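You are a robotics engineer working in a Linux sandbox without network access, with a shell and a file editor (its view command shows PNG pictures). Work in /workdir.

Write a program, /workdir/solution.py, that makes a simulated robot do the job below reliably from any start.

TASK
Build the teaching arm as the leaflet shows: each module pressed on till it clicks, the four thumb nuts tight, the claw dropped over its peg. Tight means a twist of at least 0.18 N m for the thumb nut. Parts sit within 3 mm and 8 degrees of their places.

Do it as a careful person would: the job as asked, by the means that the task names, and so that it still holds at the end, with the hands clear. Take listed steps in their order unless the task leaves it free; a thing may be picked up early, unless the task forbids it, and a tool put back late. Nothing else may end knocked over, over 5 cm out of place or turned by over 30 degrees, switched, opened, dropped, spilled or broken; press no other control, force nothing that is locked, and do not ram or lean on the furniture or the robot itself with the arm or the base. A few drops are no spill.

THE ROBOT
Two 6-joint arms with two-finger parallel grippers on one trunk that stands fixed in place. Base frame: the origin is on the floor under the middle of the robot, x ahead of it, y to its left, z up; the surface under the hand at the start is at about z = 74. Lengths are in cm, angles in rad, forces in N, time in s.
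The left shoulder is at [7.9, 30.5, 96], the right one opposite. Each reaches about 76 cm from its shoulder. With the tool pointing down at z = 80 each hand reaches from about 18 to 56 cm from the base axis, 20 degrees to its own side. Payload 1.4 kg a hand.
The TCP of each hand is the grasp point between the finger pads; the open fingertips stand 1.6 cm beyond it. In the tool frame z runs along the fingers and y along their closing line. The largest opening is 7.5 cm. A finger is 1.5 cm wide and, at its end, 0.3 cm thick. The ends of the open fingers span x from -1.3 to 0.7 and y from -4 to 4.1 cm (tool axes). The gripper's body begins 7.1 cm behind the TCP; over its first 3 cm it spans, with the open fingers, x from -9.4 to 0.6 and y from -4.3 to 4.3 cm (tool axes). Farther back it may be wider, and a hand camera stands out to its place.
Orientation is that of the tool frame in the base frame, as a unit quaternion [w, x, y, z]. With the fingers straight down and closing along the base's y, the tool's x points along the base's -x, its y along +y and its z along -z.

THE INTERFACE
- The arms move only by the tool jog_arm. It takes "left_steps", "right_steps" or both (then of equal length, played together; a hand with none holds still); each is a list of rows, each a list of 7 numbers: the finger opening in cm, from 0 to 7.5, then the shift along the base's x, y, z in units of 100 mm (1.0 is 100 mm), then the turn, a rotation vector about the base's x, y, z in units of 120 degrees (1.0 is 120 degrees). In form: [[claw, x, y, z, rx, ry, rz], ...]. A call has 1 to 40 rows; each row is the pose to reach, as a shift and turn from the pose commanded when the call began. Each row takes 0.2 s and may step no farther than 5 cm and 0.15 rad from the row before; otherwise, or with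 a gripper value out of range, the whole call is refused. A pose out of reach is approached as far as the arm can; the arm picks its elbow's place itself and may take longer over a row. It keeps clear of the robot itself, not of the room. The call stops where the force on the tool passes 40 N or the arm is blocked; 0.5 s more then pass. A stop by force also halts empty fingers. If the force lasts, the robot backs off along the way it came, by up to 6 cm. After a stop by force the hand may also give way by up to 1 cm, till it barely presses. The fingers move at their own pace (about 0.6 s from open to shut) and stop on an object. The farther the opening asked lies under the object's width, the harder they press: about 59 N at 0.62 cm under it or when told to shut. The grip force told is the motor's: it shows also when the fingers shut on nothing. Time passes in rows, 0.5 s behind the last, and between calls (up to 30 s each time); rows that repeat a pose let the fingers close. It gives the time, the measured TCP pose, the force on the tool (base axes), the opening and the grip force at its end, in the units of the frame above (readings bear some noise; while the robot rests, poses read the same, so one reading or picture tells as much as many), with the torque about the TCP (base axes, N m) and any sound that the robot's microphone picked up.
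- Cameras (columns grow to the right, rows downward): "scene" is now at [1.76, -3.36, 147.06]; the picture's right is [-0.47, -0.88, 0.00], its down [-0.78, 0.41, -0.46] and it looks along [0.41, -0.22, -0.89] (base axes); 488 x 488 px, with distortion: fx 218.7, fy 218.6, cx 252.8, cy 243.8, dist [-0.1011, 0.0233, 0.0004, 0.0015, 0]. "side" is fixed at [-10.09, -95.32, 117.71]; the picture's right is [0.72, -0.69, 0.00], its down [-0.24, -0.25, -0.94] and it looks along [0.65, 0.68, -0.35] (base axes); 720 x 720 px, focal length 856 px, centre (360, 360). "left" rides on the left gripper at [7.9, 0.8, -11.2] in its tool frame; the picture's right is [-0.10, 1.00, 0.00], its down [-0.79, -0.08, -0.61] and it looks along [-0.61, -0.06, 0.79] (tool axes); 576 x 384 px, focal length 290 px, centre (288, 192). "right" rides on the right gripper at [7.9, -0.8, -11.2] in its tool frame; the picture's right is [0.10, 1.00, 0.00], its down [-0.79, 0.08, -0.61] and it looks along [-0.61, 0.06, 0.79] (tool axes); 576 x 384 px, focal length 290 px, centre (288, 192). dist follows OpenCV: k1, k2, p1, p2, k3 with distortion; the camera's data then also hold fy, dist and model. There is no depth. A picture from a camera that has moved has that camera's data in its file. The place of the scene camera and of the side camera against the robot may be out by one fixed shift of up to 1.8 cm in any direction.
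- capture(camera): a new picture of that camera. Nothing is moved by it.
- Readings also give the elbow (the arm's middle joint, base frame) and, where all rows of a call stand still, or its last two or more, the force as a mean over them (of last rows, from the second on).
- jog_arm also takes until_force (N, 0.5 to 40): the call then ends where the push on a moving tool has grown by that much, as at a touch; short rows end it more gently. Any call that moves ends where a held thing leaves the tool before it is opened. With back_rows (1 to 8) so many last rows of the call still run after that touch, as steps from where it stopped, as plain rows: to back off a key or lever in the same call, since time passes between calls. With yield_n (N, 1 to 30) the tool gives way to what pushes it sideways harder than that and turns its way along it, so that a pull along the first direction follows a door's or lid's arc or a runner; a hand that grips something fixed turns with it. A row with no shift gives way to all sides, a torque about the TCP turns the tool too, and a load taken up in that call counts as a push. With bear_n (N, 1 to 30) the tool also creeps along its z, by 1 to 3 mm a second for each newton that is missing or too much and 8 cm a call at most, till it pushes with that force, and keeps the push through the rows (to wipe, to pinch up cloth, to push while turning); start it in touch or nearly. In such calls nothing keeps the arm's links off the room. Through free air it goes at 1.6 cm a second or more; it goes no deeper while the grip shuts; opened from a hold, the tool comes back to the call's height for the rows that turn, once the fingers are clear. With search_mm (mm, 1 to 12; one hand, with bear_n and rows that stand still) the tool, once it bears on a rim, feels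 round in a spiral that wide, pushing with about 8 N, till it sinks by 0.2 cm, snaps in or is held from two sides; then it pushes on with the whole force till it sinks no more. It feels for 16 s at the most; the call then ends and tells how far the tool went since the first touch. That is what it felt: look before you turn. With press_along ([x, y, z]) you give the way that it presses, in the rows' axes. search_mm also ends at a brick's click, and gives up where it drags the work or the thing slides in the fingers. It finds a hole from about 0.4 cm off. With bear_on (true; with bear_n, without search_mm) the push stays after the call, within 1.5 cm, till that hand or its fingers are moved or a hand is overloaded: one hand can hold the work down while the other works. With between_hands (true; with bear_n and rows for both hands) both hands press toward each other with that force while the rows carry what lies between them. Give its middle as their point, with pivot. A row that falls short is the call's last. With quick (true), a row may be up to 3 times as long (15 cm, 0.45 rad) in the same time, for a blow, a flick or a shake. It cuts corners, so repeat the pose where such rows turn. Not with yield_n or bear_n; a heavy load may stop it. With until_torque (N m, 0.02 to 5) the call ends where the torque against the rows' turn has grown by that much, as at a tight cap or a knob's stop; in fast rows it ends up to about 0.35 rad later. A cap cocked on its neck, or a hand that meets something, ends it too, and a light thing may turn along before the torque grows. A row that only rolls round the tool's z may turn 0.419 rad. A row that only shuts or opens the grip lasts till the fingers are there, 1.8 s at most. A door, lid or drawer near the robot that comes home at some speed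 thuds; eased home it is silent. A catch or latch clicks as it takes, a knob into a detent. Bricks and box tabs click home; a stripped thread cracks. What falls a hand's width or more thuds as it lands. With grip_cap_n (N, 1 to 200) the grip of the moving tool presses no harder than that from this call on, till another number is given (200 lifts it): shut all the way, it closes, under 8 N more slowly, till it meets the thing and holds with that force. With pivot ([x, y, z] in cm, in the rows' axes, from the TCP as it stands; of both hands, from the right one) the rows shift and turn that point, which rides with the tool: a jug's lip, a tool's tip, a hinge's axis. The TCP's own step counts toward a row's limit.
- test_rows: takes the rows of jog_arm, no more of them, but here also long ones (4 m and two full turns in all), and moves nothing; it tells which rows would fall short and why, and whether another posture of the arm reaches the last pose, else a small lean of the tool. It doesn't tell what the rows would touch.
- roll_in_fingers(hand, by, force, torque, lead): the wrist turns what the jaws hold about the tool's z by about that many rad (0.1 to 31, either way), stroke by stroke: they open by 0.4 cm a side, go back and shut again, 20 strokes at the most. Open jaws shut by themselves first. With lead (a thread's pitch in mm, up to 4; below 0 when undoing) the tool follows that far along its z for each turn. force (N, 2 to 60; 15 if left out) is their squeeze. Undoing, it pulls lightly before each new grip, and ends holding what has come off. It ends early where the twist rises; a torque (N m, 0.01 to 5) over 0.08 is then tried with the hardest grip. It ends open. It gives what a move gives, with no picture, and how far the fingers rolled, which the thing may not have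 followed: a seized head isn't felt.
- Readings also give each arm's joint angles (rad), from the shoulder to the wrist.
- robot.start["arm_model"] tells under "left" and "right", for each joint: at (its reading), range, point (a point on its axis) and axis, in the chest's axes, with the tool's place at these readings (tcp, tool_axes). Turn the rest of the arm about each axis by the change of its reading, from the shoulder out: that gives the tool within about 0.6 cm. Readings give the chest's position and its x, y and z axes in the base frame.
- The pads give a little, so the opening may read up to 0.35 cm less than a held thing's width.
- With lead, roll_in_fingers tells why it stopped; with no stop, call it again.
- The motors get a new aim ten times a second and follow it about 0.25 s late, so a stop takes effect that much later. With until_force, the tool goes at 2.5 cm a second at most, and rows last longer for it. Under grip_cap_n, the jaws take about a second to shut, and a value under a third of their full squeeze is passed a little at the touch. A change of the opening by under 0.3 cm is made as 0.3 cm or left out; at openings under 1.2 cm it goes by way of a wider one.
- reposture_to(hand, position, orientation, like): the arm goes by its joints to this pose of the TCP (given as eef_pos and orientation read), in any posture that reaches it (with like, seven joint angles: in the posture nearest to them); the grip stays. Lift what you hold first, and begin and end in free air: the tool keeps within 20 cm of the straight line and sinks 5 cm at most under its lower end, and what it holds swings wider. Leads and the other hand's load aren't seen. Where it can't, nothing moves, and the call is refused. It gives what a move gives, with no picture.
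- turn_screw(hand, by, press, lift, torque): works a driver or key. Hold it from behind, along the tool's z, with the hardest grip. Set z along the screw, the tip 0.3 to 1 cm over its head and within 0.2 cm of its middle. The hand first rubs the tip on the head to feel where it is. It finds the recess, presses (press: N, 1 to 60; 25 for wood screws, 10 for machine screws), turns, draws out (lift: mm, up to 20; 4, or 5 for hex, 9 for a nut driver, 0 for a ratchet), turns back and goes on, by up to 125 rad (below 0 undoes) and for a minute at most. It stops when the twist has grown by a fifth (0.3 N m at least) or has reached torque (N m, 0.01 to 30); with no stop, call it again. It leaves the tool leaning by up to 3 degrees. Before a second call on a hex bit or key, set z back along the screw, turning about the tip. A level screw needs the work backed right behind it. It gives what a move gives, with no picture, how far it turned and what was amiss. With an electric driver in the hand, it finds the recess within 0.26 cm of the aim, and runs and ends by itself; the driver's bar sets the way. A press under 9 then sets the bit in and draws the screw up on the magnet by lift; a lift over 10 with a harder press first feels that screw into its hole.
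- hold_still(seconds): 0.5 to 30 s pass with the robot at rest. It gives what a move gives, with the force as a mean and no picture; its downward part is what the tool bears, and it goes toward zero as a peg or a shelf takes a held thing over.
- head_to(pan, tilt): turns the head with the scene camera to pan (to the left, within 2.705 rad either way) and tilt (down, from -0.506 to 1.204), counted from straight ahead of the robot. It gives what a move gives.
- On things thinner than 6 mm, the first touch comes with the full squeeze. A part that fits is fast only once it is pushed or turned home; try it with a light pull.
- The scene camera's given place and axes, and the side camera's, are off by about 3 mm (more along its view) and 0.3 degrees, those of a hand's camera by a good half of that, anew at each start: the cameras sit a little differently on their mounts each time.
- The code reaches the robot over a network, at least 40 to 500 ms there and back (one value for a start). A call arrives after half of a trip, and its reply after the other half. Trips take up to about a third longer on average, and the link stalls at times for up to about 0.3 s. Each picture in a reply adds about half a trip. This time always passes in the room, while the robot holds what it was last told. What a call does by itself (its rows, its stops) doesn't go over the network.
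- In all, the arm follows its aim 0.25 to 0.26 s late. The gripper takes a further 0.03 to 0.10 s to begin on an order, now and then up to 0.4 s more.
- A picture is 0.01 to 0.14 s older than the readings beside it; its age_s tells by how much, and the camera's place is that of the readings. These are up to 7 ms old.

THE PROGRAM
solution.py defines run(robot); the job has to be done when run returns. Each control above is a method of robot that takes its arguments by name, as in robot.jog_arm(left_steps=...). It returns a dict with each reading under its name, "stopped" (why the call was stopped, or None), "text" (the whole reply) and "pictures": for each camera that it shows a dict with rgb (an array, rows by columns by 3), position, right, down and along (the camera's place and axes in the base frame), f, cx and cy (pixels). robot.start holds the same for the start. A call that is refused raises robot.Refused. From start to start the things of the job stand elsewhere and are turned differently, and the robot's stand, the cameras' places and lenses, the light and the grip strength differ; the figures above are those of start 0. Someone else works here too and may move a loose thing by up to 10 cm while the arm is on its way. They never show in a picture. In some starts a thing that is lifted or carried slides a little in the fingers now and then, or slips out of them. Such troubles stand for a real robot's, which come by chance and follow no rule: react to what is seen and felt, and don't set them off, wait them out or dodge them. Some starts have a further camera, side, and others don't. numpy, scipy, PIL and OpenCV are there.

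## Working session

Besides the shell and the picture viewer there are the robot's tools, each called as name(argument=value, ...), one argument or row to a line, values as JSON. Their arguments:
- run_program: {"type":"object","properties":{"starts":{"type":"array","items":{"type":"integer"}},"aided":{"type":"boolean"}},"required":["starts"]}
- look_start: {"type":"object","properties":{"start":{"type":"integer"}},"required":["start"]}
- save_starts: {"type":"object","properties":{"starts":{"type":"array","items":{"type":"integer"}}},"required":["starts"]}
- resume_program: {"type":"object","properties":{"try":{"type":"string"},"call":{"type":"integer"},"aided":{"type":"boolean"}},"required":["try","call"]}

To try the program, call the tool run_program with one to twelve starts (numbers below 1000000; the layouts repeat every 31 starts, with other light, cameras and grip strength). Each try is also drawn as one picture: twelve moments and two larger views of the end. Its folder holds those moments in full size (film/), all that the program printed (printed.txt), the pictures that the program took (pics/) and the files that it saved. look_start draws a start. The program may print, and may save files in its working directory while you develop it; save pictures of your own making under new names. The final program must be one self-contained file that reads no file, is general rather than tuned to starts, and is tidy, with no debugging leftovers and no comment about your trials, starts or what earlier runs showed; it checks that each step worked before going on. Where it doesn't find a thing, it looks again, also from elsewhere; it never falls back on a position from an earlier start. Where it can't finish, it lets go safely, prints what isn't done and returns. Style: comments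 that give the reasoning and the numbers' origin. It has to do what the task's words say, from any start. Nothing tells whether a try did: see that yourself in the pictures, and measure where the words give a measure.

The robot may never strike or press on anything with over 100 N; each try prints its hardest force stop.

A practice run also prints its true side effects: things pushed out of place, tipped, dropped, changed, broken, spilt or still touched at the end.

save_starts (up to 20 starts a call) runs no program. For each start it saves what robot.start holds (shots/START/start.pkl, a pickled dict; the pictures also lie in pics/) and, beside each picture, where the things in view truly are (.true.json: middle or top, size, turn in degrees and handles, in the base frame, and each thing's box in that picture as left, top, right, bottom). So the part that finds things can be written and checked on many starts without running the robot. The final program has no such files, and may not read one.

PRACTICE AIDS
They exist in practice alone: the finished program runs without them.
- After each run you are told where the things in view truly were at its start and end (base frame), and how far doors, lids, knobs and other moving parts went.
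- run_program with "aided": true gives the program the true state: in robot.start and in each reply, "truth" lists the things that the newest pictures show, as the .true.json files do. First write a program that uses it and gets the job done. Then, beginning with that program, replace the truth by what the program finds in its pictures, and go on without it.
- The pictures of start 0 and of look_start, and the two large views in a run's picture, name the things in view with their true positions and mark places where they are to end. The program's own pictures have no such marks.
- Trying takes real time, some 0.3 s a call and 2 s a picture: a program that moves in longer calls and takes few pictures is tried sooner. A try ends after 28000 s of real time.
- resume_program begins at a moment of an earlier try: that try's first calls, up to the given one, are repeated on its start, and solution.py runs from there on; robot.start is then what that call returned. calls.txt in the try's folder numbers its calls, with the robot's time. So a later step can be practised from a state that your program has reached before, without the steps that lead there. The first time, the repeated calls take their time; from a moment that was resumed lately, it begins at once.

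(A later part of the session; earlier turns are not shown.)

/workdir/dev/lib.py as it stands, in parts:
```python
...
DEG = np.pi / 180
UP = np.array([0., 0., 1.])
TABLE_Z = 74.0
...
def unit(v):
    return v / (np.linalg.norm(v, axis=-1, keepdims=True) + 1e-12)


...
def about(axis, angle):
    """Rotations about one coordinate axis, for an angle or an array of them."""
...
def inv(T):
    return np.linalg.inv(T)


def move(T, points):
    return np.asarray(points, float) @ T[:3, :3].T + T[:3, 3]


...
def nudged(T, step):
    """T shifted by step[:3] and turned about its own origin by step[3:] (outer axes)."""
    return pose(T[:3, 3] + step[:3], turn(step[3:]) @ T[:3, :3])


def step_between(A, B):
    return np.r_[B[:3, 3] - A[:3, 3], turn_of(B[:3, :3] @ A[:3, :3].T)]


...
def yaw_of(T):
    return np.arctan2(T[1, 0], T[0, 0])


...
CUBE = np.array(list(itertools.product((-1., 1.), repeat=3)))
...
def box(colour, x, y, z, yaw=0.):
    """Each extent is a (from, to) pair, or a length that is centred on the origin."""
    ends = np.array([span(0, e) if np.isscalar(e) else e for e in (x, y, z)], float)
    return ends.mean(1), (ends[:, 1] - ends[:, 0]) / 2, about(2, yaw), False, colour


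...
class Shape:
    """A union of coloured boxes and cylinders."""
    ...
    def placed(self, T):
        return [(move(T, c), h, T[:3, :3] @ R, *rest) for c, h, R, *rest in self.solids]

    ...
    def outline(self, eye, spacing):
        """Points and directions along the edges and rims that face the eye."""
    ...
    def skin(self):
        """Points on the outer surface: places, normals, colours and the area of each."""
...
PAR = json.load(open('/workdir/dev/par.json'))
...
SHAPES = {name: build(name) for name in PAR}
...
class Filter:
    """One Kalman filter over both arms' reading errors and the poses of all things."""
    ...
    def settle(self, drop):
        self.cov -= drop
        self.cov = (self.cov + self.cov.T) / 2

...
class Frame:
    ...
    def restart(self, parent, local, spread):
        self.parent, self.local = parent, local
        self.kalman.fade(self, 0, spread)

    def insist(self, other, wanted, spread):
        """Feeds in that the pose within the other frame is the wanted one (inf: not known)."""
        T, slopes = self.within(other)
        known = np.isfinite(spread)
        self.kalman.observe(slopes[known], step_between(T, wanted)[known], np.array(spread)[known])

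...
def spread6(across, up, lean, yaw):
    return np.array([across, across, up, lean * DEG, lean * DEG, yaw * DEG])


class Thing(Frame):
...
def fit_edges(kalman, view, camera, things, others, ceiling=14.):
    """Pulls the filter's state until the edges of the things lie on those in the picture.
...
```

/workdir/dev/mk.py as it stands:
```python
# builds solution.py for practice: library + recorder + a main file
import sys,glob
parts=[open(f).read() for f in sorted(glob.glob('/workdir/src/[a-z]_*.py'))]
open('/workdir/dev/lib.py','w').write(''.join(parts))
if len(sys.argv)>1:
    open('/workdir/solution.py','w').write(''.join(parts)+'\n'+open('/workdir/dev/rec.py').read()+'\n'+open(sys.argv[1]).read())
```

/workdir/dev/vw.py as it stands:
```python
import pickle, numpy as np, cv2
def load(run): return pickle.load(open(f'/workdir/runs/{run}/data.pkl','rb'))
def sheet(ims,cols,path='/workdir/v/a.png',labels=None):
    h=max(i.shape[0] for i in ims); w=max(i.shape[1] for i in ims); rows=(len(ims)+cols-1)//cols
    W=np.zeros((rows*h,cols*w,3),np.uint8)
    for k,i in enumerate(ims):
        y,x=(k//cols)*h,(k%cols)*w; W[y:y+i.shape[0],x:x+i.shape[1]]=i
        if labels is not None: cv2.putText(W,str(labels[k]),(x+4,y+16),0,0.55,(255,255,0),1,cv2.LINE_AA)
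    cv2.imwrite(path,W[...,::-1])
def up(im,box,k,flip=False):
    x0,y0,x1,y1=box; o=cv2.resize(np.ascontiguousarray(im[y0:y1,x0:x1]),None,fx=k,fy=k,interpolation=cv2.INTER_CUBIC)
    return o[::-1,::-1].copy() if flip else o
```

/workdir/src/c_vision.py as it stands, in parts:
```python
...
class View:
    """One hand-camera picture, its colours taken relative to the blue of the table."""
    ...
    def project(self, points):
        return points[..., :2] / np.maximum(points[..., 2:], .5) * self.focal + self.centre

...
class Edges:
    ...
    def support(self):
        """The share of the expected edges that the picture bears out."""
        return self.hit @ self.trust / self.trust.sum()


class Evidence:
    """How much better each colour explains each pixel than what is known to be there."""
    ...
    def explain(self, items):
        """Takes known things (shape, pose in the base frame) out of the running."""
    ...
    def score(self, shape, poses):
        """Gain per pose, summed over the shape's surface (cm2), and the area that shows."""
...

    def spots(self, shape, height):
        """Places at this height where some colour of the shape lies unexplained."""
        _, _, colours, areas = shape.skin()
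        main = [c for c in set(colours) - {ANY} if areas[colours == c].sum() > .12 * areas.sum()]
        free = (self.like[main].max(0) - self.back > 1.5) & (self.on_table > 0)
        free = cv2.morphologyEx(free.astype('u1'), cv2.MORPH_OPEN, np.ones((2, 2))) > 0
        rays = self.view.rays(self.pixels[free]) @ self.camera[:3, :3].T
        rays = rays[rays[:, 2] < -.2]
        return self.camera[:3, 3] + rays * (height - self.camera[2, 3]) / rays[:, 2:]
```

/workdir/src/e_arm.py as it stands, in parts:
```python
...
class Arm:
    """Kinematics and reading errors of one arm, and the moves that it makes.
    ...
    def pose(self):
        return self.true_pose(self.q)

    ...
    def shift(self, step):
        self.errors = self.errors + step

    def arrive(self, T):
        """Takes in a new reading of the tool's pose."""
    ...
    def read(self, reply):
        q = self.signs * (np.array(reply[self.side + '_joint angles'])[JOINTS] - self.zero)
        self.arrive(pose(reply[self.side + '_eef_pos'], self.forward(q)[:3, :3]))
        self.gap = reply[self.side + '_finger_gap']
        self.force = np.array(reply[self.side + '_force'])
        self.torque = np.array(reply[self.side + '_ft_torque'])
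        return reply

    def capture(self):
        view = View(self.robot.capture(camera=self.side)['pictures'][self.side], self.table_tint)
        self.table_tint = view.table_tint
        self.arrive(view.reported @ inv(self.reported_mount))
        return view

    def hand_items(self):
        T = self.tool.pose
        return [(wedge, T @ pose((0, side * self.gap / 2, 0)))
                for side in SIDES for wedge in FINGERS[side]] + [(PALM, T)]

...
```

run_program(
  starts=[1,2,3,5,7,9,11,14,17,21,26,29],
)

```text
start 1: the program ran to its end; ended at 29 s after 26 calls; force stops 0; side effects: none; picture: runs/008_start1/film.png
truly, at the start (base frame, cm): arm base middle [51.8, -12.6, 77.2], turned -80.0 degrees; battery pack middle [44.2, -31.9, 74.9], turned -84.0 degrees; spacer middle [51.6, 29.0, 76.7], turned -95.0 degrees; spacer middle [51.1, 24.1, 76.7], turned -95.0 degrees; spacer middle [50.6, 19.1, 76.7], turned -95.0 degrees; spacer middle [50.2, 14.1, 76.7], turned -95.0 degrees; deck plate middle [72.3, 11.4, 75.7], turned -119.0 degrees; claw middle [68.5, -45.8, 75.1], turned -79.0 degrees; control board middle [49.6, -32.8, 75.2], turned -87.0 degrees; radio module middle [41.3, -46.8, 75.0], turned -68.0 degrees; base servo middle [60.5, 8.6, 76.6], turned -76.0 degrees; thumb nut middle [46.0, 29.6, 75.4], turned -95.0 degrees; thumb nut middle [45.5, 24.6, 75.4], turned -95.0 degrees; thumb nut middle [45.1, 19.6, 75.4], turned -95.0 degrees; thumb nut middle [44.6, 14.6, 75.4], turned -95.0 degrees; turret disc middle [60.6, -29.0, 75.1], turned -90.0 degrees
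truly, at the end (base frame, cm): arm base middle [51.8, -12.6, 77.2], turned -80.0 degrees; battery pack middle [44.2, -31.9, 74.9], turned -84.0 degrees; spacer middle [51.6, 29.0, 76.7], turned -95.0 degrees; spacer middle [51.1, 24.1, 76.7], turned -95.0 degrees; spacer middle [50.6, 19.1, 76.7], turned -95.0 degrees; spacer middle [50.2, 14.1, 76.7], turned -95.0 degrees; deck plate middle [72.3, 11.4, 75.7], turned -119.0 degrees; claw middle [68.5, -45.8, 75.1], turned -79.0 degrees; control board middle [49.6, -32.8, 75.2], turned -87.0 degrees; radio module middle [41.3, -46.8, 75.0], turned -68.0 degrees; base servo middle [60.5, 8.6, 76.6], turned -76.0 degrees; thumb nut middle [46.0, 29.6, 75.4], turned -95.0 degrees; thumb nut middle [45.5, 24.6, 75.4], turned -95.0 degrees; thumb nut middle [45.1, 19.6, 75.4], turned -95.0 degrees; thumb nut middle [44.6, 14.6, 75.4], turned -95.0 degrees; turret disc middle [60.6, -29.0, 75.1], turned -90.0 degrees

start 2: the program ran to its end; ended at 46 s after 26 calls; force stops 0; side effects: none; picture: runs/008_start2/film.png
truly, at the start (base frame, cm): arm base middle [55.3, 5.3, 77.2], turned -88.0 degrees; battery pack middle [33.3, -3.4, 74.9], turned -52.0 degrees; spacer middle [51.8, 45.6, 76.7], turned -110.0 degrees; spacer middle [50.0, 40.9, 76.7], turned -110.0 degrees; spacer middle [48.3, 36.2, 76.7], turned -110.0 degrees; spacer middle [46.6, 31.5, 76.7], turned -110.0 degrees; deck plate middle [62.0, 24.9, 75.7], turned -87.0 degrees; claw middle [65.5, -30.7, 75.1], turned -85.0 degrees; control board middle [38.0, -11.6, 75.2], turned -61.0 degrees; radio module middle [42.4, -29.7, 75.0], turned -126.0 degrees; base servo middle [38.9, 12.8, 76.6], turned -90.0 degrees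; thumb nut middle [46.5, 47.6, 75.4], turned -110.0 degrees; thumb nut middle [44.8, 42.9, 75.4], turned -110.0 degrees; thumb nut middle [43.1, 38.2, 75.4], turned -110.0 degrees; thumb nut middle [41.3, 33.5, 75.4], turned -110.0 degrees; turret disc middle [42.4, -2.2, 75.1], turned -103.0 degrees
truly, at the end (base frame, cm): arm base middle [55.3, 5.3, 77.2], turned -88.0 degrees; battery pack middle [33.3, -3.4, 74.9], turned -52.0 degrees; spacer middle [51.8, 45.6, 76.7], turned -110.0 degrees; spacer middle [50.0, 40.9, 76.7], turned -110.0 degrees; spacer middle [48.3, 36.2, 76.7], turned -110.0 degrees; spacer middle [46.6, 31.5, 76.7], turned -110.0 degrees; deck plate middle [62.0, 24.9, 75.7], turned -87.0 degrees; claw middle [65.5, -30.7, 75.1], turned -85.0 degrees; control board middle [38.0, -11.6, 75.2], turned -61.0 degrees; radio module middle [42.4, -29.7, 75.0], turned -126.0 degrees; base servo middle [38.9, 12.8, 76.6], turned -90.0 degrees; thumb nut middle [46.5, 47.6, 75.4], turned -110.0 degrees; thumb nut middle [44.8, 42.9, 75.4], turned -110.0 degrees; thumb nut middle [43.1, 38.2, 75.4], turned -110.0 degrees; thumb nut middle [41.3, 33.5, 75.4], turned -110.0 degrees; turret disc middle [42.4, -2.2, 75.1], turned -103.0 degrees

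start 3: the program ran to its end; ended at 33 s after 26 calls; force stops 0; side effects: none; picture: runs/008_start3/film.png
truly, at the start (base frame, cm): arm base middle [51.2, -6.2, 77.2], turned -93.0 degrees; battery pack middle [40.8, -25.5, 74.9], turned -50.0 degrees; spacer middle [50.9, 37.5, 76.7], turned -84.0 degrees; spacer middle [51.4, 32.6, 76.7], turned -84.0 degrees; spacer middle [51.9, 27.6, 76.7], turned -84.0 degrees; spacer middle [52.4, 22.6, 76.7], turned -84.0 degrees; deck plate middle [61.2, 15.5, 75.7], turned -91.0 degrees; claw middle [70.0, -38.2, 75.1], turned -61.0 degrees; control board middle [36.3, -35.5, 75.2], turned -69.0 degrees; radio module middle [42.8, -38.2, 75.0], turned -94.0 degrees; base servo middle [48.3, 10.0, 76.6], turned -111.0 degrees; thumb nut middle [45.3, 37.0, 75.4], turned -84.0 degrees; thumb nut middle [45.8, 32.0, 75.4], turned -84.0 degrees; thumb nut middle [46.3, 27.0, 75.4], turned -84.0 degrees; thumb nut middle [46.8, 22.1, 75.4], turned -84.0 degrees; turret disc middle [54.2, -26.0, 75.1], turned -77.0 degrees
truly, at the end (base frame, cm): arm base middle [51.2, -6.2, 77.2], turned -93.0 degrees; battery pack middle [40.8, -25.5, 74.9], turned -50.0 degrees; spacer middle [50.9, 37.5, 76.7], turned -84.0 degrees; spacer middle [51.4, 32.6, 76.7], turned -84.0 degrees; spacer middle [51.9, 27.6, 76.7], turned -84.0 degrees; spacer middle [52.4, 22.6, 76.7], turned -84.0 degrees; deck plate middle [61.2, 15.5, 75.7], turned -91.0 degrees; claw middle [70.0, -38.2, 75.1], turned -61.0 degrees; control board middle [36.3, -35.5, 75.2], turned -69.0 degrees; radio module middle [42.8, -38.2, 75.0], turned -94.0 degrees; base servo middle [48.3, 10.0, 76.6], turned -111.0 degrees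; thumb nut middle [45.3, 37.0, 75.4], turned -84.0 degrees; thumb nut middle [45.8, 32.0, 75.4], turned -84.0 degrees; thumb nut middle [46.3, 27.0, 75.4], turned -84.0 degrees; thumb nut middle [46.8, 22.1, 75.4], turned -84.0 degrees; turret disc middle [54.2, -26.0, 75.1], turned -77.0 degrees

start 5: the program ran to its end; ended at 31 s after 26 calls; force stops 0; side effects: none; picture: runs/008_start5/film.png
truly, at the start (base frame, cm): arm base middle [54.3, -6.5, 77.2], turned -89.0 degrees; battery pack middle [37.7, -21.3, 74.9], turned -112.0 degrees; spacer middle [50.7, 35.0, 76.7], turned -116.0 degrees; spacer middle [48.6, 30.5, 76.7], turned -116.0 degrees; spacer middle [46.4, 25.9, 76.7], turned -116.0 degrees; spacer middle [44.2, 21.4, 76.7], turned -116.0 degrees; deck plate middle [61.1, 13.4, 75.7], turned -93.0 degrees; claw middle [60.6, -37.6, 75.1], turned -90.0 degrees; control board middle [44.3, -25.8, 75.2], turned -77.0 degrees; radio module middle [34.0, -39.0, 75.0], turned -122.0 degrees; base servo middle [39.7, 12.0, 76.6], turned -47.0 degrees; thumb nut middle [45.7, 37.4, 75.4], turned -116.0 degrees; thumb nut middle [43.5, 32.9, 75.4], turned -116.0 degrees; thumb nut middle [41.3, 28.4, 75.4], turned -116.0 degrees; thumb nut middle [39.2, 23.9, 75.4], turned -116.0 degrees; turret disc middle [54.7, -25.3, 75.1], turned -95.0 degrees
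truly, at the end (base frame, cm): arm base middle [54.3, -6.5, 77.2], turned -89.0 degrees; battery pack middle [37.7, -21.3, 74.9], turned -112.0 degrees; spacer middle [50.7, 35.0, 76.7], turned -116.0 degrees; spacer middle [48.6, 30.5, 76.7], turned -116.0 degrees; spacer middle [46.4, 25.9, 76.7], turned -116.0 degrees; spacer middle [44.2, 21.4, 76.7], turned -116.0 degrees; deck plate middle [61.1, 13.4, 75.7], turned -93.0 degrees; claw middle [60.6, -37.6, 75.1], turned -90.0 degrees; control board middle [44.3, -25.8, 75.2], turned -77.0 degrees; radio module middle [34.0, -39.0, 75.0], turned -122.0 degrees; base servo middle [39.7, 12.0, 76.6], turned -47.0 degrees; thumb nut middle [45.7, 37.4, 75.4], turned -116.0 degrees; thumb nut middle [43.5, 32.9, 75.4], turned -116.0 degrees; thumb nut middle [41.3, 28.4, 75.4], turned -116.0 degrees; thumb nut middle [39.2, 23.9, 75.4], turned -116.0 degrees; turret disc middle [54.7, -25.3, 75.1], turned -95.0 degrees

start 7: the program ran to its end; ended at 31 s after 26 calls; force stops 0; side effects: none; picture: runs/008_start7/film.png
truly, at the start (base frame, cm): arm base middle [48.5, -6.5, 77.2], turned -98.0 degrees; battery pack middle [41.5, -25.1, 74.9], turned -75.0 degrees; spacer middle [51.4, 33.4, 76.7], turned -90.0 degrees; spacer middle [51.3, 28.4, 76.7], turned -90.0 degrees; spacer middle [51.3, 23.4, 76.7], turned -90.0 degrees; spacer middle [51.3, 18.4, 76.7], turned -90.0 degrees; deck plate middle [60.7, 15.4, 75.7], turned -91.0 degrees; claw middle [74.5, -35.5, 75.1], turned -101.0 degrees; control board middle [46.4, -33.5, 75.2], turned -89.0 degrees; radio module middle [52.3, -40.0, 75.0], turned -103.0 degrees; base servo middle [47.9, 10.5, 76.6], turned -101.0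 degrees; thumb nut middle [45.8, 33.5, 75.4], turned -90.0 degrees; thumb nut middle [45.7, 28.5, 75.4], turned -90.0 degrees; thumb nut middle [45.7, 23.5, 75.4], turned -90.0 degrees; thumb nut middle [45.7, 18.5, 75.4], turned -90.0 degrees; turret disc middle [55.5, -23.5, 75.1], turned -74.0 degrees
truly, at the end (base frame, cm): arm base middle [48.5, -6.5, 77.2], turned -98.0 degrees; battery pack middle [41.5, -25.1, 74.9], turned -75.0 degrees; spacer middle [51.4, 33.4, 76.7], turned -90.0 degrees; spacer middle [51.3, 28.4, 76.7], turned -90.0 degrees; spacer middle [51.3, 23.4, 76.7], turned -90.0 degrees; spacer middle [51.3, 18.4, 76.7], turned -90.0 degrees; deck plate middle [60.7, 15.4, 75.7], turned -91.0 degrees; claw middle [74.5, -35.5, 75.1], turned -101.0 degrees; control board middle [46.4, -33.5, 75.2], turned -89.0 degrees; radio module middle [52.3, -40.0, 75.0], turned -103.0 degrees; base servo middle [47.9, 10.5, 76.6], turned -101.0 degrees; thumb nut middle [45.8, 33.5, 75.4], turned -90.0 degrees; thumb nut middle [45.7, 28.5, 75.4], turned -90.0 degrees; thumb nut middle [45.7, 23.5, 75.4], turned -90.0 degrees; thumb nut middle [45.7, 18.5, 75.4], turned -90.0 degrees; turret disc middle [55.5, -23.5, 75.1], turned -74.0 degrees

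start 9: the program ran to its end; ended at 31 s after 26 calls; force stops 0; side effects: none; picture: runs/008_start9/film.png
truly, at the start (base frame, cm): arm base middle [51.3, -7.3, 77.2], turned -108.0 degrees; battery pack middle [43.9, -25.6, 74.9], turned -84.0 degrees; spacer middle [47.7, 33.8, 76.7], turned -78.0 degrees; spacer middle [48.8, 28.9, 76.7], turned -78.0 degrees; spacer middle [49.9, 24.0, 76.7], turned -78.0 degrees; spacer middle [51.0, 19.1, 76.7], turned -78.0 degrees; deck plate middle [62.0, 16.2, 75.7], turned -88.0 degrees; claw middle [69.3, -39.8, 75.1], turned -75.0 degrees; control board middle [46.6, -35.9, 75.2], turned -75.0 degrees; radio module middle [45.4, -42.2, 75.0], turned -60.0 degrees; base servo middle [43.2, 11.1, 76.6], turned -64.0 degrees; thumb nut middle [42.3, 32.6, 75.4], turned -78.0 degrees; thumb nut middle [43.3, 27.7, 75.4], turned -78.0 degrees; thumb nut middle [44.4, 22.8, 75.4], turned -78.0 degrees; thumb nut middle [45.5, 17.9, 75.4], turned -78.0 degrees; turret disc middle [55.1, -25.0, 75.1], turned -101.0 degrees
truly, at the end (base frame, cm): arm base middle [51.3, -7.3, 77.2], turned -108.0 degrees; battery pack middle [43.9, -25.6, 74.9], turned -84.0 degrees; spacer middle [47.7, 33.8, 76.7], turned -78.0 degrees; spacer middle [48.8, 28.9, 76.7], turned -78.0 degrees; spacer middle [49.9, 24.0, 76.7], turned -78.0 degrees; spacer middle [51.0, 19.1, 76.7], turned -78.0 degrees; deck plate middle [62.0, 16.2, 75.7], turned -88.0 degrees; claw middle [69.3, -39.8, 75.1], turned -75.0 degrees; control board middle [46.6, -35.9, 75.2], turned -75.0 degrees; radio module middle [45.4, -42.2, 75.0], turned -60.0 degrees; base servo middle [43.2, 11.1, 76.6], turned -64.0 degrees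; thumb nut middle [42.3, 32.6, 75.4], turned -78.0 degrees; thumb nut middle [43.3, 27.7, 75.4], turned -78.0 degrees; thumb nut middle [44.4, 22.8, 75.4], turned -78.0 degrees; thumb nut middle [45.5, 17.9, 75.4], turned -78.0 degrees; turret disc middle [55.1, -25.0, 75.1], turned -101.0 degrees

start 11: the program ran to its end; ended at 31 s after 26 calls; force stops 0; side effects: none; picture: runs/008_start11/film.png
truly, at the start (base frame, cm): arm base middle [48.8, -27.8, 77.2], turned -85.0 degrees; battery pack middle [43.7, -46.8, 74.9], turned -59.0 degrees; spacer middle [45.1, 16.8, 76.7], turned -68.0 degrees; spacer middle [46.9, 12.2, 76.7], turned -68.0 degrees; spacer middle [48.8, 7.5, 76.7], turned -68.0 degrees; spacer middle [50.6, 2.9, 76.7], turned -68.0 degrees; deck plate middle [60.8, -1.4, 75.7], turned -89.0 degrees; claw middle [62.1, -61.6, 75.1], turned -96.0 degrees; control board middle [34.2, -53.4, 75.2], turned -118.0 degrees; radio module middle [58.0, -52.8, 75.0], turned -65.0 degrees; base servo middle [33.9, -20.6, 76.6], turned -78.0 degrees; thumb nut middle [39.9, 14.8, 75.4], turned -68.0 degrees; thumb nut middle [41.7, 10.1, 75.4], turned -68.0 degrees; thumb nut middle [43.6, 5.5, 75.4], turned -68.0 degrees; thumb nut middle [45.4, 0.8, 75.4], turned -68.0 degrees; turret disc middle [54.3, -44.1, 75.1], turned -93.0 degrees
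truly, at the end (base frame, cm): arm base middle [48.8, -27.8, 77.2], turned -85.0 degrees; battery pack middle [43.7, -46.8, 74.9], turned -59.0 degrees; spacer middle [45.1, 16.8, 76.7], turned -68.0 degrees; spacer middle [46.9, 12.2, 76.7], turned -68.0 degrees; spacer middle [48.8, 7.5, 76.7], turned -68.0 degrees; spacer middle [50.6, 2.9, 76.7], turned -68.0 degrees; deck plate middle [60.8, -1.4, 75.7], turned -89.0 degrees; claw middle [62.1, -61.6, 75.1], turned -96.0 degrees; control board middle [34.2, -53.4, 75.2], turned -118.0 degrees; radio module middle [58.0, -52.8, 75.0], turned -65.0 degrees; base servo middle [33.9, -20.6, 76.6], turned -78.0 degrees; thumb nut middle [39.9, 14.8, 75.4], turned -68.0 degrees; thumb nut middle [41.7, 10.1, 75.4], turned -68.0 degrees; thumb nut middle [43.6, 5.5, 75.4], turned -68.0 degrees; thumb nut middle [45.4, 0.8, 75.4], turned -68.0 degrees; turret disc middle [54.3, -44.1, 75.1], turned -93.0 degrees

start 14: the program ran to its end; ended at 29 s after 26 calls; force stops 0; side effects: none; picture: runs/008_start14/film.png
truly, at the start (base frame, cm): arm base middle [50.3, 4.4, 77.2], turned -84.0 degrees; battery pack middle [40.2, -18.0, 74.9], turned -83.0 degrees; spacer middle [44.0, 46.3, 76.7], turned -84.0 degrees; spacer middle [44.5, 41.3, 76.7], turned -84.0 degrees; spacer middle [45.0, 36.3, 76.7], turned -84.0 degrees; spacer middle [45.5, 31.3, 76.7], turned -84.0 degrees; deck plate middle [57.9, 26.0, 75.7], turned -73.0 degrees; claw middle [72.1, -28.1, 75.1], turned -73.0 degrees; control board middle [48.4, -21.3, 75.2], turned -95.0 degrees; radio module middle [54.7, -21.3, 75.0], turned -86.0 degrees; base servo middle [37.8, 13.1, 76.6], turned -90.0 degrees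; thumb nut middle [38.4, 45.7, 75.4], turned -84.0 degrees; thumb nut middle [38.9, 40.7, 75.4], turned -84.0 degrees; thumb nut middle [39.4, 35.7, 75.4], turned -84.0 degrees; thumb nut middle [40.0, 30.8, 75.4], turned -84.0 degrees; turret disc middle [50.3, -12.7, 75.1], turned -50.0 degrees
truly, at the end (base frame, cm): arm base middle [50.3, 4.4, 77.2], turned -84.0 degrees; battery pack middle [40.2, -18.0, 74.9], turned -83.0 degrees; spacer middle [44.0, 46.3, 76.7], turned -84.0 degrees; spacer middle [44.5, 41.3, 76.7], turned -84.0 degrees; spacer middle [45.0, 36.3, 76.7], turned -84.0 degrees; spacer middle [45.5, 31.3, 76.7], turned -84.0 degrees; deck plate middle [57.9, 26.0, 75.7], turned -73.0 degrees; claw middle [72.1, -28.1, 75.1], turned -73.0 degrees; control board middle [48.4, -21.3, 75.2], turned -95.0 degrees; radio module middle [54.7, -21.3, 75.0], turned -86.0 degrees; base servo middle [37.8, 13.1, 76.6], turned -90.0 degrees; thumb nut middle [38.4, 45.7, 75.4], turned -84.0 degrees; thumb nut middle [38.9, 40.7, 75.4], turned -84.0 degrees; thumb nut middle [39.4, 35.7, 75.4], turned -84.0 degrees; thumb nut middle [40.0, 30.8, 75.4], turned -84.0 degrees; turret disc middle [50.3, -12.7, 75.1], turned -50.0 degrees

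start 17: the program ran to its end; ended at 31 s after 26 calls; force stops 0; side effects: none; picture: runs/008_start17/film.png
truly, at the start (base frame, cm): arm base middle [55.6, -2.7, 77.2], turned -87.0 degrees; battery pack middle [41.6, -12.6, 74.9], turned -53.0 degrees; spacer middle [49.2, 40.5, 76.7], turned -85.0 degrees; spacer middle [49.6, 35.5, 76.7], turned -85.0 degrees; spacer middle [50.0, 30.5, 76.7], turned -85.0 degrees; spacer middle [50.4, 25.5, 76.7], turned -85.0 degrees; deck plate middle [60.5, 18.9, 75.7], turned -107.0 degrees; claw middle [67.5, -33.3, 75.1], turned -86.0 degrees; control board middle [47.0, -21.0, 75.2], turned -69.0 degrees; radio module middle [44.1, -27.2, 75.0], turned -116.0 degrees; base servo middle [45.1, 8.4, 76.6], turned -83.0 degrees; thumb nut middle [43.6, 40.0, 75.4], turned -85.0 degrees; thumb nut middle [44.0, 35.1, 75.4], turned -85.0 degrees; thumb nut middle [44.4, 30.1, 75.4], turned -85.0 degrees; thumb nut middle [44.8, 25.1, 75.4], turned -85.0 degrees; turret disc middle [57.3, -19.6, 75.1], turned -98.0 degrees
truly, at the end (base frame, cm): arm base middle [55.6, -2.7, 77.2], turned -87.0 degrees; battery pack middle [41.6, -12.6, 74.9], turned -53.0 degrees; spacer middle [49.2, 40.5, 76.7], turned -85.0 degrees; spacer middle [49.6, 35.5, 76.7], turned -85.0 degrees; spacer middle [50.0, 30.5, 76.7], turned -85.0 degrees; spacer middle [50.4, 25.5, 76.7], turned -85.0 degrees; deck plate middle [60.5, 18.9, 75.7], turned -107.0 degrees; claw middle [67.5, -33.3, 75.1], turned -86.0 degrees; control board middle [47.0, -21.0, 75.2], turned -69.0 degrees; radio module middle [44.1, -27.2, 75.0], turned -116.0 degrees; base servo middle [45.1, 8.4, 76.6], turned -83.0 degrees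; thumb nut middle [43.6, 40.0, 75.4], turned -85.0 degrees; thumb nut middle [44.0, 35.1, 75.4], turned -85.0 degrees; thumb nut middle [44.4, 30.1, 75.4], turned -85.0 degrees; thumb nut middle [44.8, 25.1, 75.4], turned -85.0 degrees; turret disc middle [57.3, -19.6, 75.1], turned -98.0 degrees

start 21: the program ran to its end; ended at 32 s after 26 calls; force stops 0; side effects: none; picture: runs/008_start21/film.png
truly, at the start (base frame, cm): arm base middle [51.6, -2.1, 77.2], turned -104.0 degrees; battery pack middle [37.2, -9.2, 74.9], turned -109.0 degrees; spacer middle [56.8, 39.3, 76.7], turned -114.0 degrees; spacer middle [54.8, 34.7, 76.7], turned -114.0 degrees; spacer middle [52.8, 30.1, 76.7], turned -114.0 degrees; spacer middle [50.7, 25.5, 76.7], turned -114.0 degrees; deck plate middle [66.5, 21.9, 75.7], turned -94.0 degrees; claw middle [73.1, -29.5, 75.1], turned -69.0 degrees; control board middle [43.8, -32.2, 75.2], turned -134.0 degrees; radio module middle [50.8, -41.5, 75.0], turned -92.0 degrees; base servo middle [53.2, 16.1, 76.6], turned -109.0 degrees; thumb nut middle [51.7, 41.5, 75.4], turned -114.0 degrees; thumb nut middle [49.7, 37.0, 75.4], turned -114.0 degrees; thumb nut middle [47.6, 32.4, 75.4], turned -114.0 degrees; thumb nut middle [45.6, 27.8, 75.4], turned -114.0 degrees; turret disc middle [54.2, -22.7, 75.1], turned -110.0 degrees
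truly, at the end (base frame, cm): arm base middle [51.6, -2.1, 77.2], turned -104.0 degrees; battery pack middle [37.2, -9.2, 74.9], turned -109.0 degrees; spacer middle [56.8, 39.3, 76.7], turned -114.0 degrees; spacer middle [54.8, 34.7, 76.7], turned -114.0 degrees; spacer middle [52.8, 30.1, 76.7], turned -114.0 degrees; spacer middle [50.7, 25.5, 76.7], turned -114.0 degrees; deck plate middle [66.5, 21.9, 75.7], turned -94.0 degrees; claw middle [73.1, -29.5, 75.1], turned -69.0 degrees; control board middle [43.8, -32.2, 75.2], turned -134.0 degrees; radio module middle [50.8, -41.5, 75.0], turned -92.0 degrees; base servo middle [53.2, 16.1, 76.6], turned -109.0 degrees; thumb nut middle [51.7, 41.5, 75.4], turned -114.0 degrees; thumb nut middle [49.7, 37.0, 75.4], turned -114.0 degrees; thumb nut middle [47.6, 32.4, 75.4], turned -114.0 degrees; thumb nut middle [45.6, 27.8, 75.4], turned -114.0 degrees; turret disc middle [54.2, -22.7, 75.1], turned -110.0 degrees

start 26: the program ran to its end; ended at 31 s after 26 calls; force stops 0; side effects: none; picture: runs/008_start26/film.png
truly, at the start (base frame, cm): arm base middle [52.0, -6.3, 77.2], turned -84.0 degrees; battery pack middle [39.9, -26.8, 74.9], turned -69.0 degrees; spacer middle [47.7, 34.3, 76.7], turned -94.0 degrees; spacer middle [47.3, 29.3, 76.7], turned -94.0 degrees; spacer middle [46.9, 24.3, 76.7], turned -94.0 degrees; spacer middle [46.5, 19.4, 76.7], turned -94.0 degrees; deck plate middle [58.2, 15.5, 75.7], turned -103.0 degrees; claw middle [72.5, -35.1, 75.1], turned -128.0 degrees; control board middle [46.0, -29.2, 75.2], turned -90.0 degrees; radio module middle [47.3, -39.8, 75.0], turned -91.0 degrees; base servo middle [48.3, 12.0, 76.6], turned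 -82.0 degrees; thumb nut middle [42.1, 34.7, 75.4], turned -94.0 degrees; thumb nut middle [41.7, 29.8, 75.4], turned -94.0 degrees; thumb nut middle [41.3, 24.8, 75.4], turned -94.0 degrees; thumb nut middle [40.9, 19.8, 75.4], turned -94.0 degrees; large joint servo middle [53.1, -33.8, 76.1], turned -88.0 degrees
truly, at the end (base frame, cm): arm base middle [52.0, -6.3, 77.2], turned -84.0 degrees; battery pack middle [39.9, -26.8, 74.9], turned -69.0 degrees; spacer middle [47.7, 34.3, 76.7], turned -94.0 degrees; spacer middle [47.3, 29.3, 76.7], turned -94.0 degrees; spacer middle [46.9, 24.3, 76.7], turned -94.0 degrees; spacer middle [46.5, 19.4, 76.7], turned -94.0 degrees; deck plate middle [58.2, 15.5, 75.7], turned -103.0 degrees; claw middle [72.5, -35.1, 75.1], turned -128.0 degrees; control board middle [46.0, -29.2, 75.2], turned -90.0 degrees; radio module middle [47.3, -39.8, 75.0], turned -91.0 degrees; base servo middle [48.3, 12.0, 76.6], turned -82.0 degrees; thumb nut middle [42.1, 34.7, 75.4], turned -94.0 degrees; thumb nut middle [41.7, 29.8, 75.4], turned -94.0 degrees; thumb nut middle [41.3, 24.8, 75.4], turned -94.0 degrees; thumb nut middle [40.9, 19.8, 75.4], turned -94.0 degrees; turret disc middle [53.0, -26.1, 75.1], turned -114.0 degrees

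start 29: the program ran to its end; ended at 37 s after 26 calls; force stops 0; side effects: none; picture: runs/008_start29/film.png
truly, at the start (base frame, cm): arm base middle [48.6, -5.5, 77.2], turned -91.0 degrees; battery pack middle [41.2, -21.8, 74.9], turned -94.0 degrees; spacer middle [47.1, 37.6, 76.7], turned -78.0 degrees; spacer middle [48.1, 32.7, 76.7], turned -78.0 degrees; spacer middle [49.1, 27.8, 76.7], turned -78.0 degrees; spacer middle [50.2, 22.9, 76.7], turned -78.0 degrees; deck plate middle [63.3, 13.3, 75.7], turned -99.0 degrees; claw middle [63.1, -36.4, 75.1], turned -127.0 degrees; control board middle [33.6, -22.2, 75.2], turned -83.0 degrees; radio module middle [36.3, -30.4, 75.0], turned -126.0 degrees; base servo middle [50.8, 12.1, 76.6], turned -102.0 degrees; thumb nut middle [41.6, 36.4, 75.4], turned -78.0 degrees; thumb nut middle [42.6, 31.5, 75.4], turned -78.0 degrees; thumb nut middle [43.7, 26.6, 75.4], turned -78.0 degrees; thumb nut middle [44.7, 21.8, 75.4], turned -78.0 degrees; turret disc middle [48.0, -24.9, 75.1], turned -74.0 degrees
truly, at the end (base frame, cm): arm base middle [48.6, -5.5, 77.2], turned -91.0 degrees; battery pack middle [41.2, -21.8, 74.9], turned -94.0 degrees; spacer middle [47.1, 37.6, 76.7], turned -78.0 degrees; spacer middle [48.1, 32.7, 76.7], turned -78.0 degrees; spacer middle [49.1, 27.8, 76.7], turned -78.0 degrees; spacer middle [50.2, 22.9, 76.7], turned -78.0 degrees; deck plate middle [63.3, 13.3, 75.7], turned -99.0 degrees; claw middle [63.1, -36.4, 75.1], turned -127.0 degrees; control board middle [33.6, -22.2, 75.2], turned -83.0 degrees; radio module middle [36.3, -30.4, 75.0], turned -126.0 degrees; base servo middle [50.8, 12.1, 76.6], turned -102.0 degrees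; thumb nut middle [41.6, 36.4, 75.4], turned -78.0 degrees; thumb nut middle [42.6, 31.5, 75.4], turned -78.0 degrees; thumb nut middle [43.7, 26.6, 75.4], turned -78.0 degrees; thumb nut middle [44.7, 21.8, 75.4], turned -78.0 degrees; turret disc middle [48.0, -24.9, 75.1], turned -74.0 degrees
```

```bash
ls /workdir/runs
```

```text
003_start0
004_start0
005_start18
005_start24
006_start24
007_start18
007_start24
008_start1
008_start11
008_start14
008_start17
008_start2
008_start21
008_start26
008_start29
008_start3
008_start5
008_start7
008_start9
```

```bash
cd /workdir/src
cat > f_world.py <<'E'


# ---------------------------------------------------------------- finding and following things

TRAY_TOP, STAND_TOP = .8, 1.4
TRAY_SLOTS = {f'{kind} {n + 1}': pose((7.5 - 5 * n, y, TRAY_TOP))
              for kind, y in (('spacer', 2.8), ('nut', -2.8)) for n in range(4)}
# Large and many-coloured things are sought first, so that small ones can't be seen in them.
SOUGHT = ['base', 'leaflet', 'tray', 'deck', 'board', 'battery', 'radio', 'disc', 'forearm',
          'upper', 'claw', 'shoulder', 'servo', 'elbow', 'head']
# What a search compares, where that is not the bare shape: the tray with its load, and the
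# foot of the leaflet with a strip of table before it.
LOOKS = {
    'tray': Shape(SHAPES['tray'].solids + [solid for name, T in TRAY_SLOTS.items()
                                          for solid in SHAPES[name[:-2]].placed(T)]),
    'leaflet': Shape(Shape([box(WHITE, (0, 9), 41.5, (-.2, 0))]).placed(
        pose(R=about(1, -PAR['leaflet']['a']))) + [box(TABLE, (-2.5, 0), 41.5, (0, .1))]),
}


def best_pose(evidence, shape, poses, spread, rounds=5):
    """The best of the poses, bettered by ever smaller random steps about the shape's middle.

    spread gives the steps' axes and sizes, a row for each. Returns the pose, its gain and area.
    """
    chance = np.random.default_rng(0)
    gain = np.concatenate([evidence.score(shape, poses[i:i + 300])[0]
                           for i in range(0, len(poses), 300)])
    best = poses[gain.argmax()]
    middle = pose(shape.middle)
    for size in .65 ** np.arange(rounds):
        steps = size * chance.normal(size=(60, len(spread))) @ spread
        steps[0] = 0
        poses = np.array([nudged(best @ middle, step) for step in steps]) @ inv(middle)
        gain, area = evidence.score(shape, poses)
        best = poses[gain.argmax()]
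    return best, gain.max(), area[gain.argmax()]


class World:
    """The arms and the things on the table, kept up to date from hand-camera pictures."""

    def __init__(self, robot):
        self.kalman = Filter()
        self.arms = [Arm(robot, side, self.kalman) for side in ('right', 'left')]
        self.things = {name: Thing(self.kalman, name)
                       for name in SOUGHT + ['stand'] + list(TRAY_SLOTS)}

    def __getitem__(self, name):
        return self.things[name]

    def known(self, but=()):
        return [t for t in self.things.values() if t.known and t not in but]

    def evidence(self, arm, view, but=()):
        return Evidence(view, arm.camera.pose,
                        [(t.shape, t.pose) for t in self.known(but)] + arm.hand_items())

    def study(self, arm, view):
        """Updates all from a picture; returns how well it bears out each thing that it shows."""
        things = [t for t in self.known() if t.name not in ('leaflet', 'stand')]
        supports = {}
        while True:
            others = self.known(but=things)
            step, drop, edges = fit_edges(self.kalman, view, arm.camera, things, lambda: [
                (t.shape, t.pose) for t in others] + arm.hand_items())
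            clear = {t: e.support() for t, e in edges.items() if e.trust.sum() > 8}
            supports.update(clear)
            astray = [t for t in clear if clear[t] < .45]
            if not astray:
                self.kalman.settle(drop)
                self.edges = edges
                return supports
            self.kalman.shift(-step)
            things = [t for t in things if t not in astray]

    def search(self, thing, evidence, turns):
        """Where on the table the thing shows best, and how convincingly (1: in full)."""
        shape = LOOKS.get(thing.name, thing.shape)
        cell = .3 + .06 * shape.radius
        poses = []
        for R in turns:
            rest = -(CUBE * (shape.high - shape.low) / 2 @ R[2]).min()
            height = TABLE_Z + rest + (STAND_TOP if thing.name == 'deck' else 0)
            spots = evidence.spots(shape, height)
            spots = np.unique((spots[:, :2] / cell).round(), axis=0) * cell
            spots = spots[(spots[:, 0] > 20) & (spots[:, 0] < 88) & (abs(spots[:, 1]) < 85)]
            poses.append(pose(np.c_[spots, np.full(len(spots), height)] - R @ shape.middle, R))
        poses = np.concatenate(poses)
        if not len(poses):
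            return 0, None
        T, gain, area = best_pose(evidence, shape, poses,
                                  np.diag(spread6(.6 * cell, 0, 0, 6))[[0, 1, 5]])
        return gain / 3 / max(area, .8 * evidence.full_area(shape, T)), T

    def set_down(self, thing, T, doubt=1.):
        """Enters a thing as resting on the table, with whatever comes with it."""
        thing.restart(None, T, spread6(doubt, .02, .1, 6 * doubt))
        thing.known = True
        if thing.name == 'tray':
            for name, slot in TRAY_SLOTS.items():
                self[name].restart(thing, slot, spread6(.04, .02, .5, 0))
                self[name].known = True
        if thing.name == 'deck':
            self['stand'].restart(thing, pose(-UP * STAND_TOP), spread6(.05, 0, 0, 1))
            self['stand'].known = True

    def survey(self, shots):
        """Finds every thing from pictures (arm, view) of the whole table."""
        upright = about(2, np.arange(-145, -30, 11) * DEG)
        base = self['base']
        for arm in self.arms:
            views = [view for owner, view in shots if owner is arm]
            finds = []
            for view in views:
                arm.recall(view)
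                finds.append(self.search(base, self.evidence(arm, view, but=[base]), upright))
            order = np.argsort([-merit for merit, _ in finds])
            print(arm.side, [round(float(m), 2) for m, _ in finds])
            arm.recall(views[order[0]])
            T = finds[order[0]][1]
            seen = inv(arm.camera.pose) @ T
            if not base.known:
                self.set_down(base, T, doubt=10)
            base.insist(arm.camera, seen, [.6, .6, 2.] + [6 * DEG] * 3)
            for k in order:
                arm.recall(views[k])
                print(k, {t.name: round(float(s), 2) for t, s in self.study(arm, views[k]).items()})
        evidence = []
        for arm, view in shots:
            arm.recall(view)
            evidence.append(self.evidence(arm, view))
        for name in SOUGHT[1:]:
            thing = self[name]
            turns = about(2, np.arange(-12, 13, 6) * DEG) if name == 'leaflet' else upright
            finds = [self.search(thing, e, turns) for e in evidence]
            merit, T = max(finds, key=lambda find: find[0])
            thing.finds = finds
            if merit > .3:
                before = self.known()
                self.set_down(thing, T)
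                for e in evidence:
                    e.explain([(t.shape, t.pose) for t in self.known(but=before)])
        self.supports = {}
        for arm, view in shots:
            arm.recall(view)
            for t, s in self.study(arm, view).items():
                self.supports.setdefault(t.name, []).append(round(float(s), 2))
E
python - <<'E'
import re
p='/workdir/src/e_arm.py'; s=open(p).read()
s=s.replace('''        self.arrive(view.reported @ inv(self.reported_mount))
        return view
''','''        self.recall(view)
        return view

    def recall(self, view):
        """Takes the arm to stand as it did for this picture."""
        self.arrive(view.reported @ inv(self.reported_mount))
''')
open(p,'w').write(s)
p='/workdir/src/c_vision.py'; s=open(p).read()
s=s.replace('''    def spots(self''','''    def full_area(self, shape, T):
        """The area that would show if nothing hid the shape."""
        places, normals, _, areas = shape.skin()
        eye = move(inv(T), self.camera[:3, 3])
        return areas @ np.maximum((normals * unit(eye - places)).sum(1), 0)

    def spots(self''')
open(p,'w').write(s)
E
cat > /workdir/dev/tools.py <<'E'
import sys,pickle,json,time,glob,os; sys.path.insert(0,'/workdir/dev')
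os.environ.setdefault('OPENBLAS_NUM_THREADS','1')
from lib import *
from vw import sheet,up
np.set_printoptions(precision=2,suppress=True,linewidth=200)
NAMES={'arm base':'base','battery pack':'battery','spacer':'spacer','deck plate':'deck','claw':'claw','control board':'board','radio module':'radio','base servo':'servo','thumb nut':'nut','turret disc':'disc','large joint servo':'shoulder'}
def calls(run):
    f=open(f'/workdir/runs/{run}/calls.pkl','rb'); st=pickle.load(f); L=[]
    while True:
        try: L.append(pickle.load(f))
        except (EOFError,pickle.UnpicklingError): return st,L
def pic(c):
    (k,p),=c[3]['pictures'].items(); p=dict(p); p['rgb']=cv2.imdecode(p['rgb'],1); return k,p
def truth(start):
    o=[]
    for t in json.load(open(f'/workdir/shots/{start%31}/pics/000_left.true.json'))['things']:
        n=NAMES[t['name']]; T=pose((*t['centre'][:2],t['foot_top_z'][0]),yaw=np.radians(t['yaw'])); T=T@pose(-SHAPES[n].middle*[1,1,0]) if n=='claw' else T
        o.append((n,T))
    return o
def draw(view,cam,edges,k=2,box=None,extra=(),flip=False):
    im=cv2.resize(view.rgb.astype('u1'),None,fx=k,fy=k,interpolation=cv2.INTER_CUBIC); Ci=inv(cam)
    def dots(uv,cols):
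        for p,c in zip((uv+.5)*k-.5,cols):
            if abs(p).max()<5000: cv2.circle(im,tuple(np.round(p*8).astype(int)),8,c,-1,cv2.LINE_AA,3)
    for t,e in edges.items(): dots(view.project(move(Ci@t.pose,e.points)),[(0,255,0) if h>.5 else (255,0,0) for h in e.hit])
    for sh,T in extra:
        T=Ci@T; P=move(T,sh.outline(-T[:3,3]@T[:3,:3],.25)[0]); P=P[P[:,2]>2]; dots(view.project(P),[(255,255,0)]*len(P))
    if box: im=im[box[1]*k:box[3]*k,box[0]*k:box[2]*k]
    return im[::-1,::-1].copy() if flip else im
E
cat > /workdir/dev/t_survey.py <<'E'
from tools import *
for s in map(int,sys.argv[1:]):
    st,L=calls(f'008_start{s}')
    class R: start=st
    t0=time.time(); W=World(R); A={a.side:a for a in W.arms}; shots=[]
    for c in L:
        if c[1]=='capture':
            h,p=pic(c); v=View(p,A[h].table_tint); A[h].table_tint=v.table_tint; shots.append((A[h],v))
    W.survey(shots); print('start',s,'time',round(time.time()-t0,1),[np.degrees(a.errors[:10]).round(1) for a in W.arms])
    tr=truth(s)
    for n in SOUGHT:
        t=W[n]; e=[step_between(T,t.pose) for m,T in tr if m==n]
        print(f'  {n:9}',t.known,t.pose[:2,3],round(yaw_of(t.pose)/DEG),(e[0][:2],round(e[0][5]/DEG,1)) if e else '',sorted([round(float(f[0]),2) for f in getattr(t,'finds',[])])[::-1][:5],W.supports.get(n))
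    ims=[]
    for a,v in [shots[i] for i in(1,2,7,8)]:
        a.recall(v); W.study(a,v); ims.append(draw(v,a.camera.pose,W.edges,2,(60,0,520,300),[(W['leaflet'].shape,W['leaflet'].pose)]))
    sheet(ims,2)
E
cd /workdir/dev; python mk.py; python t_survey.py 1
```

```text
right [0.47, 0.01, 0.86, 0.7, 0.95, 0.95]
4 {'base': 0.79}
5 {'base': 0.76}
2 {'base': 0.76}
3 {'base': 0.79}
0 {'base': 0.74}
1 {'base': 0.66}
left [-0.11, -0.02, 0.74, 0.8, 0.59]
3 {'base': 0.77}
2 {'base': 0.75}
4 {'base': 0.8}
1 {}
0 {}
start 1 time 42.7 [array([-1.4,  0. , -0.5,  0.2, -1.1, -1.9,  0.3,  1.7,  1.5,  0.2]), array([-2. ,  0.2, -1. , -2.1, -2.3,  0.1,  0.4,  0.1,  0.7,  0.1])]
  base      True [ 51.78 -13.38] -81 (array([-0.02, -0.78]), np.float64(-1.0)) [] [0.74, 0.66, 0.76, 0.79, 0.79, 0.77, 0.75, 0.77, 0.8]
  leaflet   True [89.24 -3.28] -25  [0.67, 0.63, 0.55, 0.52, 0.44] None
  tray      True [48.77 21.15] -97  [0.67, 0.66, 0.64, 0.57, 0.53] [0.77, 0.79, 0.72, 0.82, 0.84, 0.86, 0.82, 0.71]
  deck      True [72.72 10.17] -120 (array([ 0.42, -1.23]), np.float64(-1.0)) [0.77, 0.75, 0.71, 0.7, 0.69] [0.62, 0.65, 0.72, 0.74, 0.72, 0.71, 0.72]
  board     False [0. 0.] 0 (array([-49.6,  32.8]), np.float64(87.0)) [0.29, 0.27, 0.21, 0.19, 0.12] None
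  battery   True [ 43.87 -32.58] -85 (array([-0.33, -0.68]), np.float64(-1.0)) [0.81, 0.78, 0.75, 0.7, 0.65] [0.78, 0.81, 0.78, 0.77, 0.66, 0.76]
  radio     True [ 40.6  -47.19] -134 (array([-0.7 , -0.39]), np.float64(-66.5)) [0.35, 0.28, 0.0, 0.0, 0.0] [0.3, 0.33, 0.48]
  disc      True [ 80.32 -11.63] -77 (array([19.72, 17.37]), np.float64(12.6)) [0.96, 0.95, 0.95, 0.95, 0.94] [0.25, 0.31, 0.15, 0.18, 0.19]
  forearm   True [ 59.2  -48.74] -51  [0.36, 0.22, 0.2, 0.07, 0.05] [0.16, 0.11, 0.17, 0.29]
  upper     False [0. 0.] 0  [0.12, 0.09, 0.08, 0.05, 0.02] None
  claw      True [ 67.36 -44.6 ] -81 (array([-0.69, -1.07]), np.float64(-2.2)) [0.69, 0.67, 0.59, 0.59, 0.59] [0.65, 0.66, 0.71, 0.81, 0.82]
  shoulder  True [ 58.16 -38.67] -60  [0.54, 0.43, 0.4, 0.37, 0.25] [0.8, 0.78, 0.84, 0.76, 0.73]
  servo     True [60.89  7.69] -77 (array([ 0.39, -0.91]), np.float64(-0.7)) [0.67, 0.66, 0.63, 0.63, 0.57] [0.79, 0.72, 0.78, 0.79, 0.8, 0.78, 0.77, 0.77, 0.8]
  elbow     True [59.57 23.2 ] -92  [0.76, 0.76, 0.71, 0.68, 0.52] [0.75, 0.76, 0.84, 0.82, 0.83, 0.82, 0.77]
  head      True [80.02 -2.83] -36  [0.96, 0.96, 0.96, 0.96, 0.93] [0.19, 0.2, 0.19, 0.12]
```

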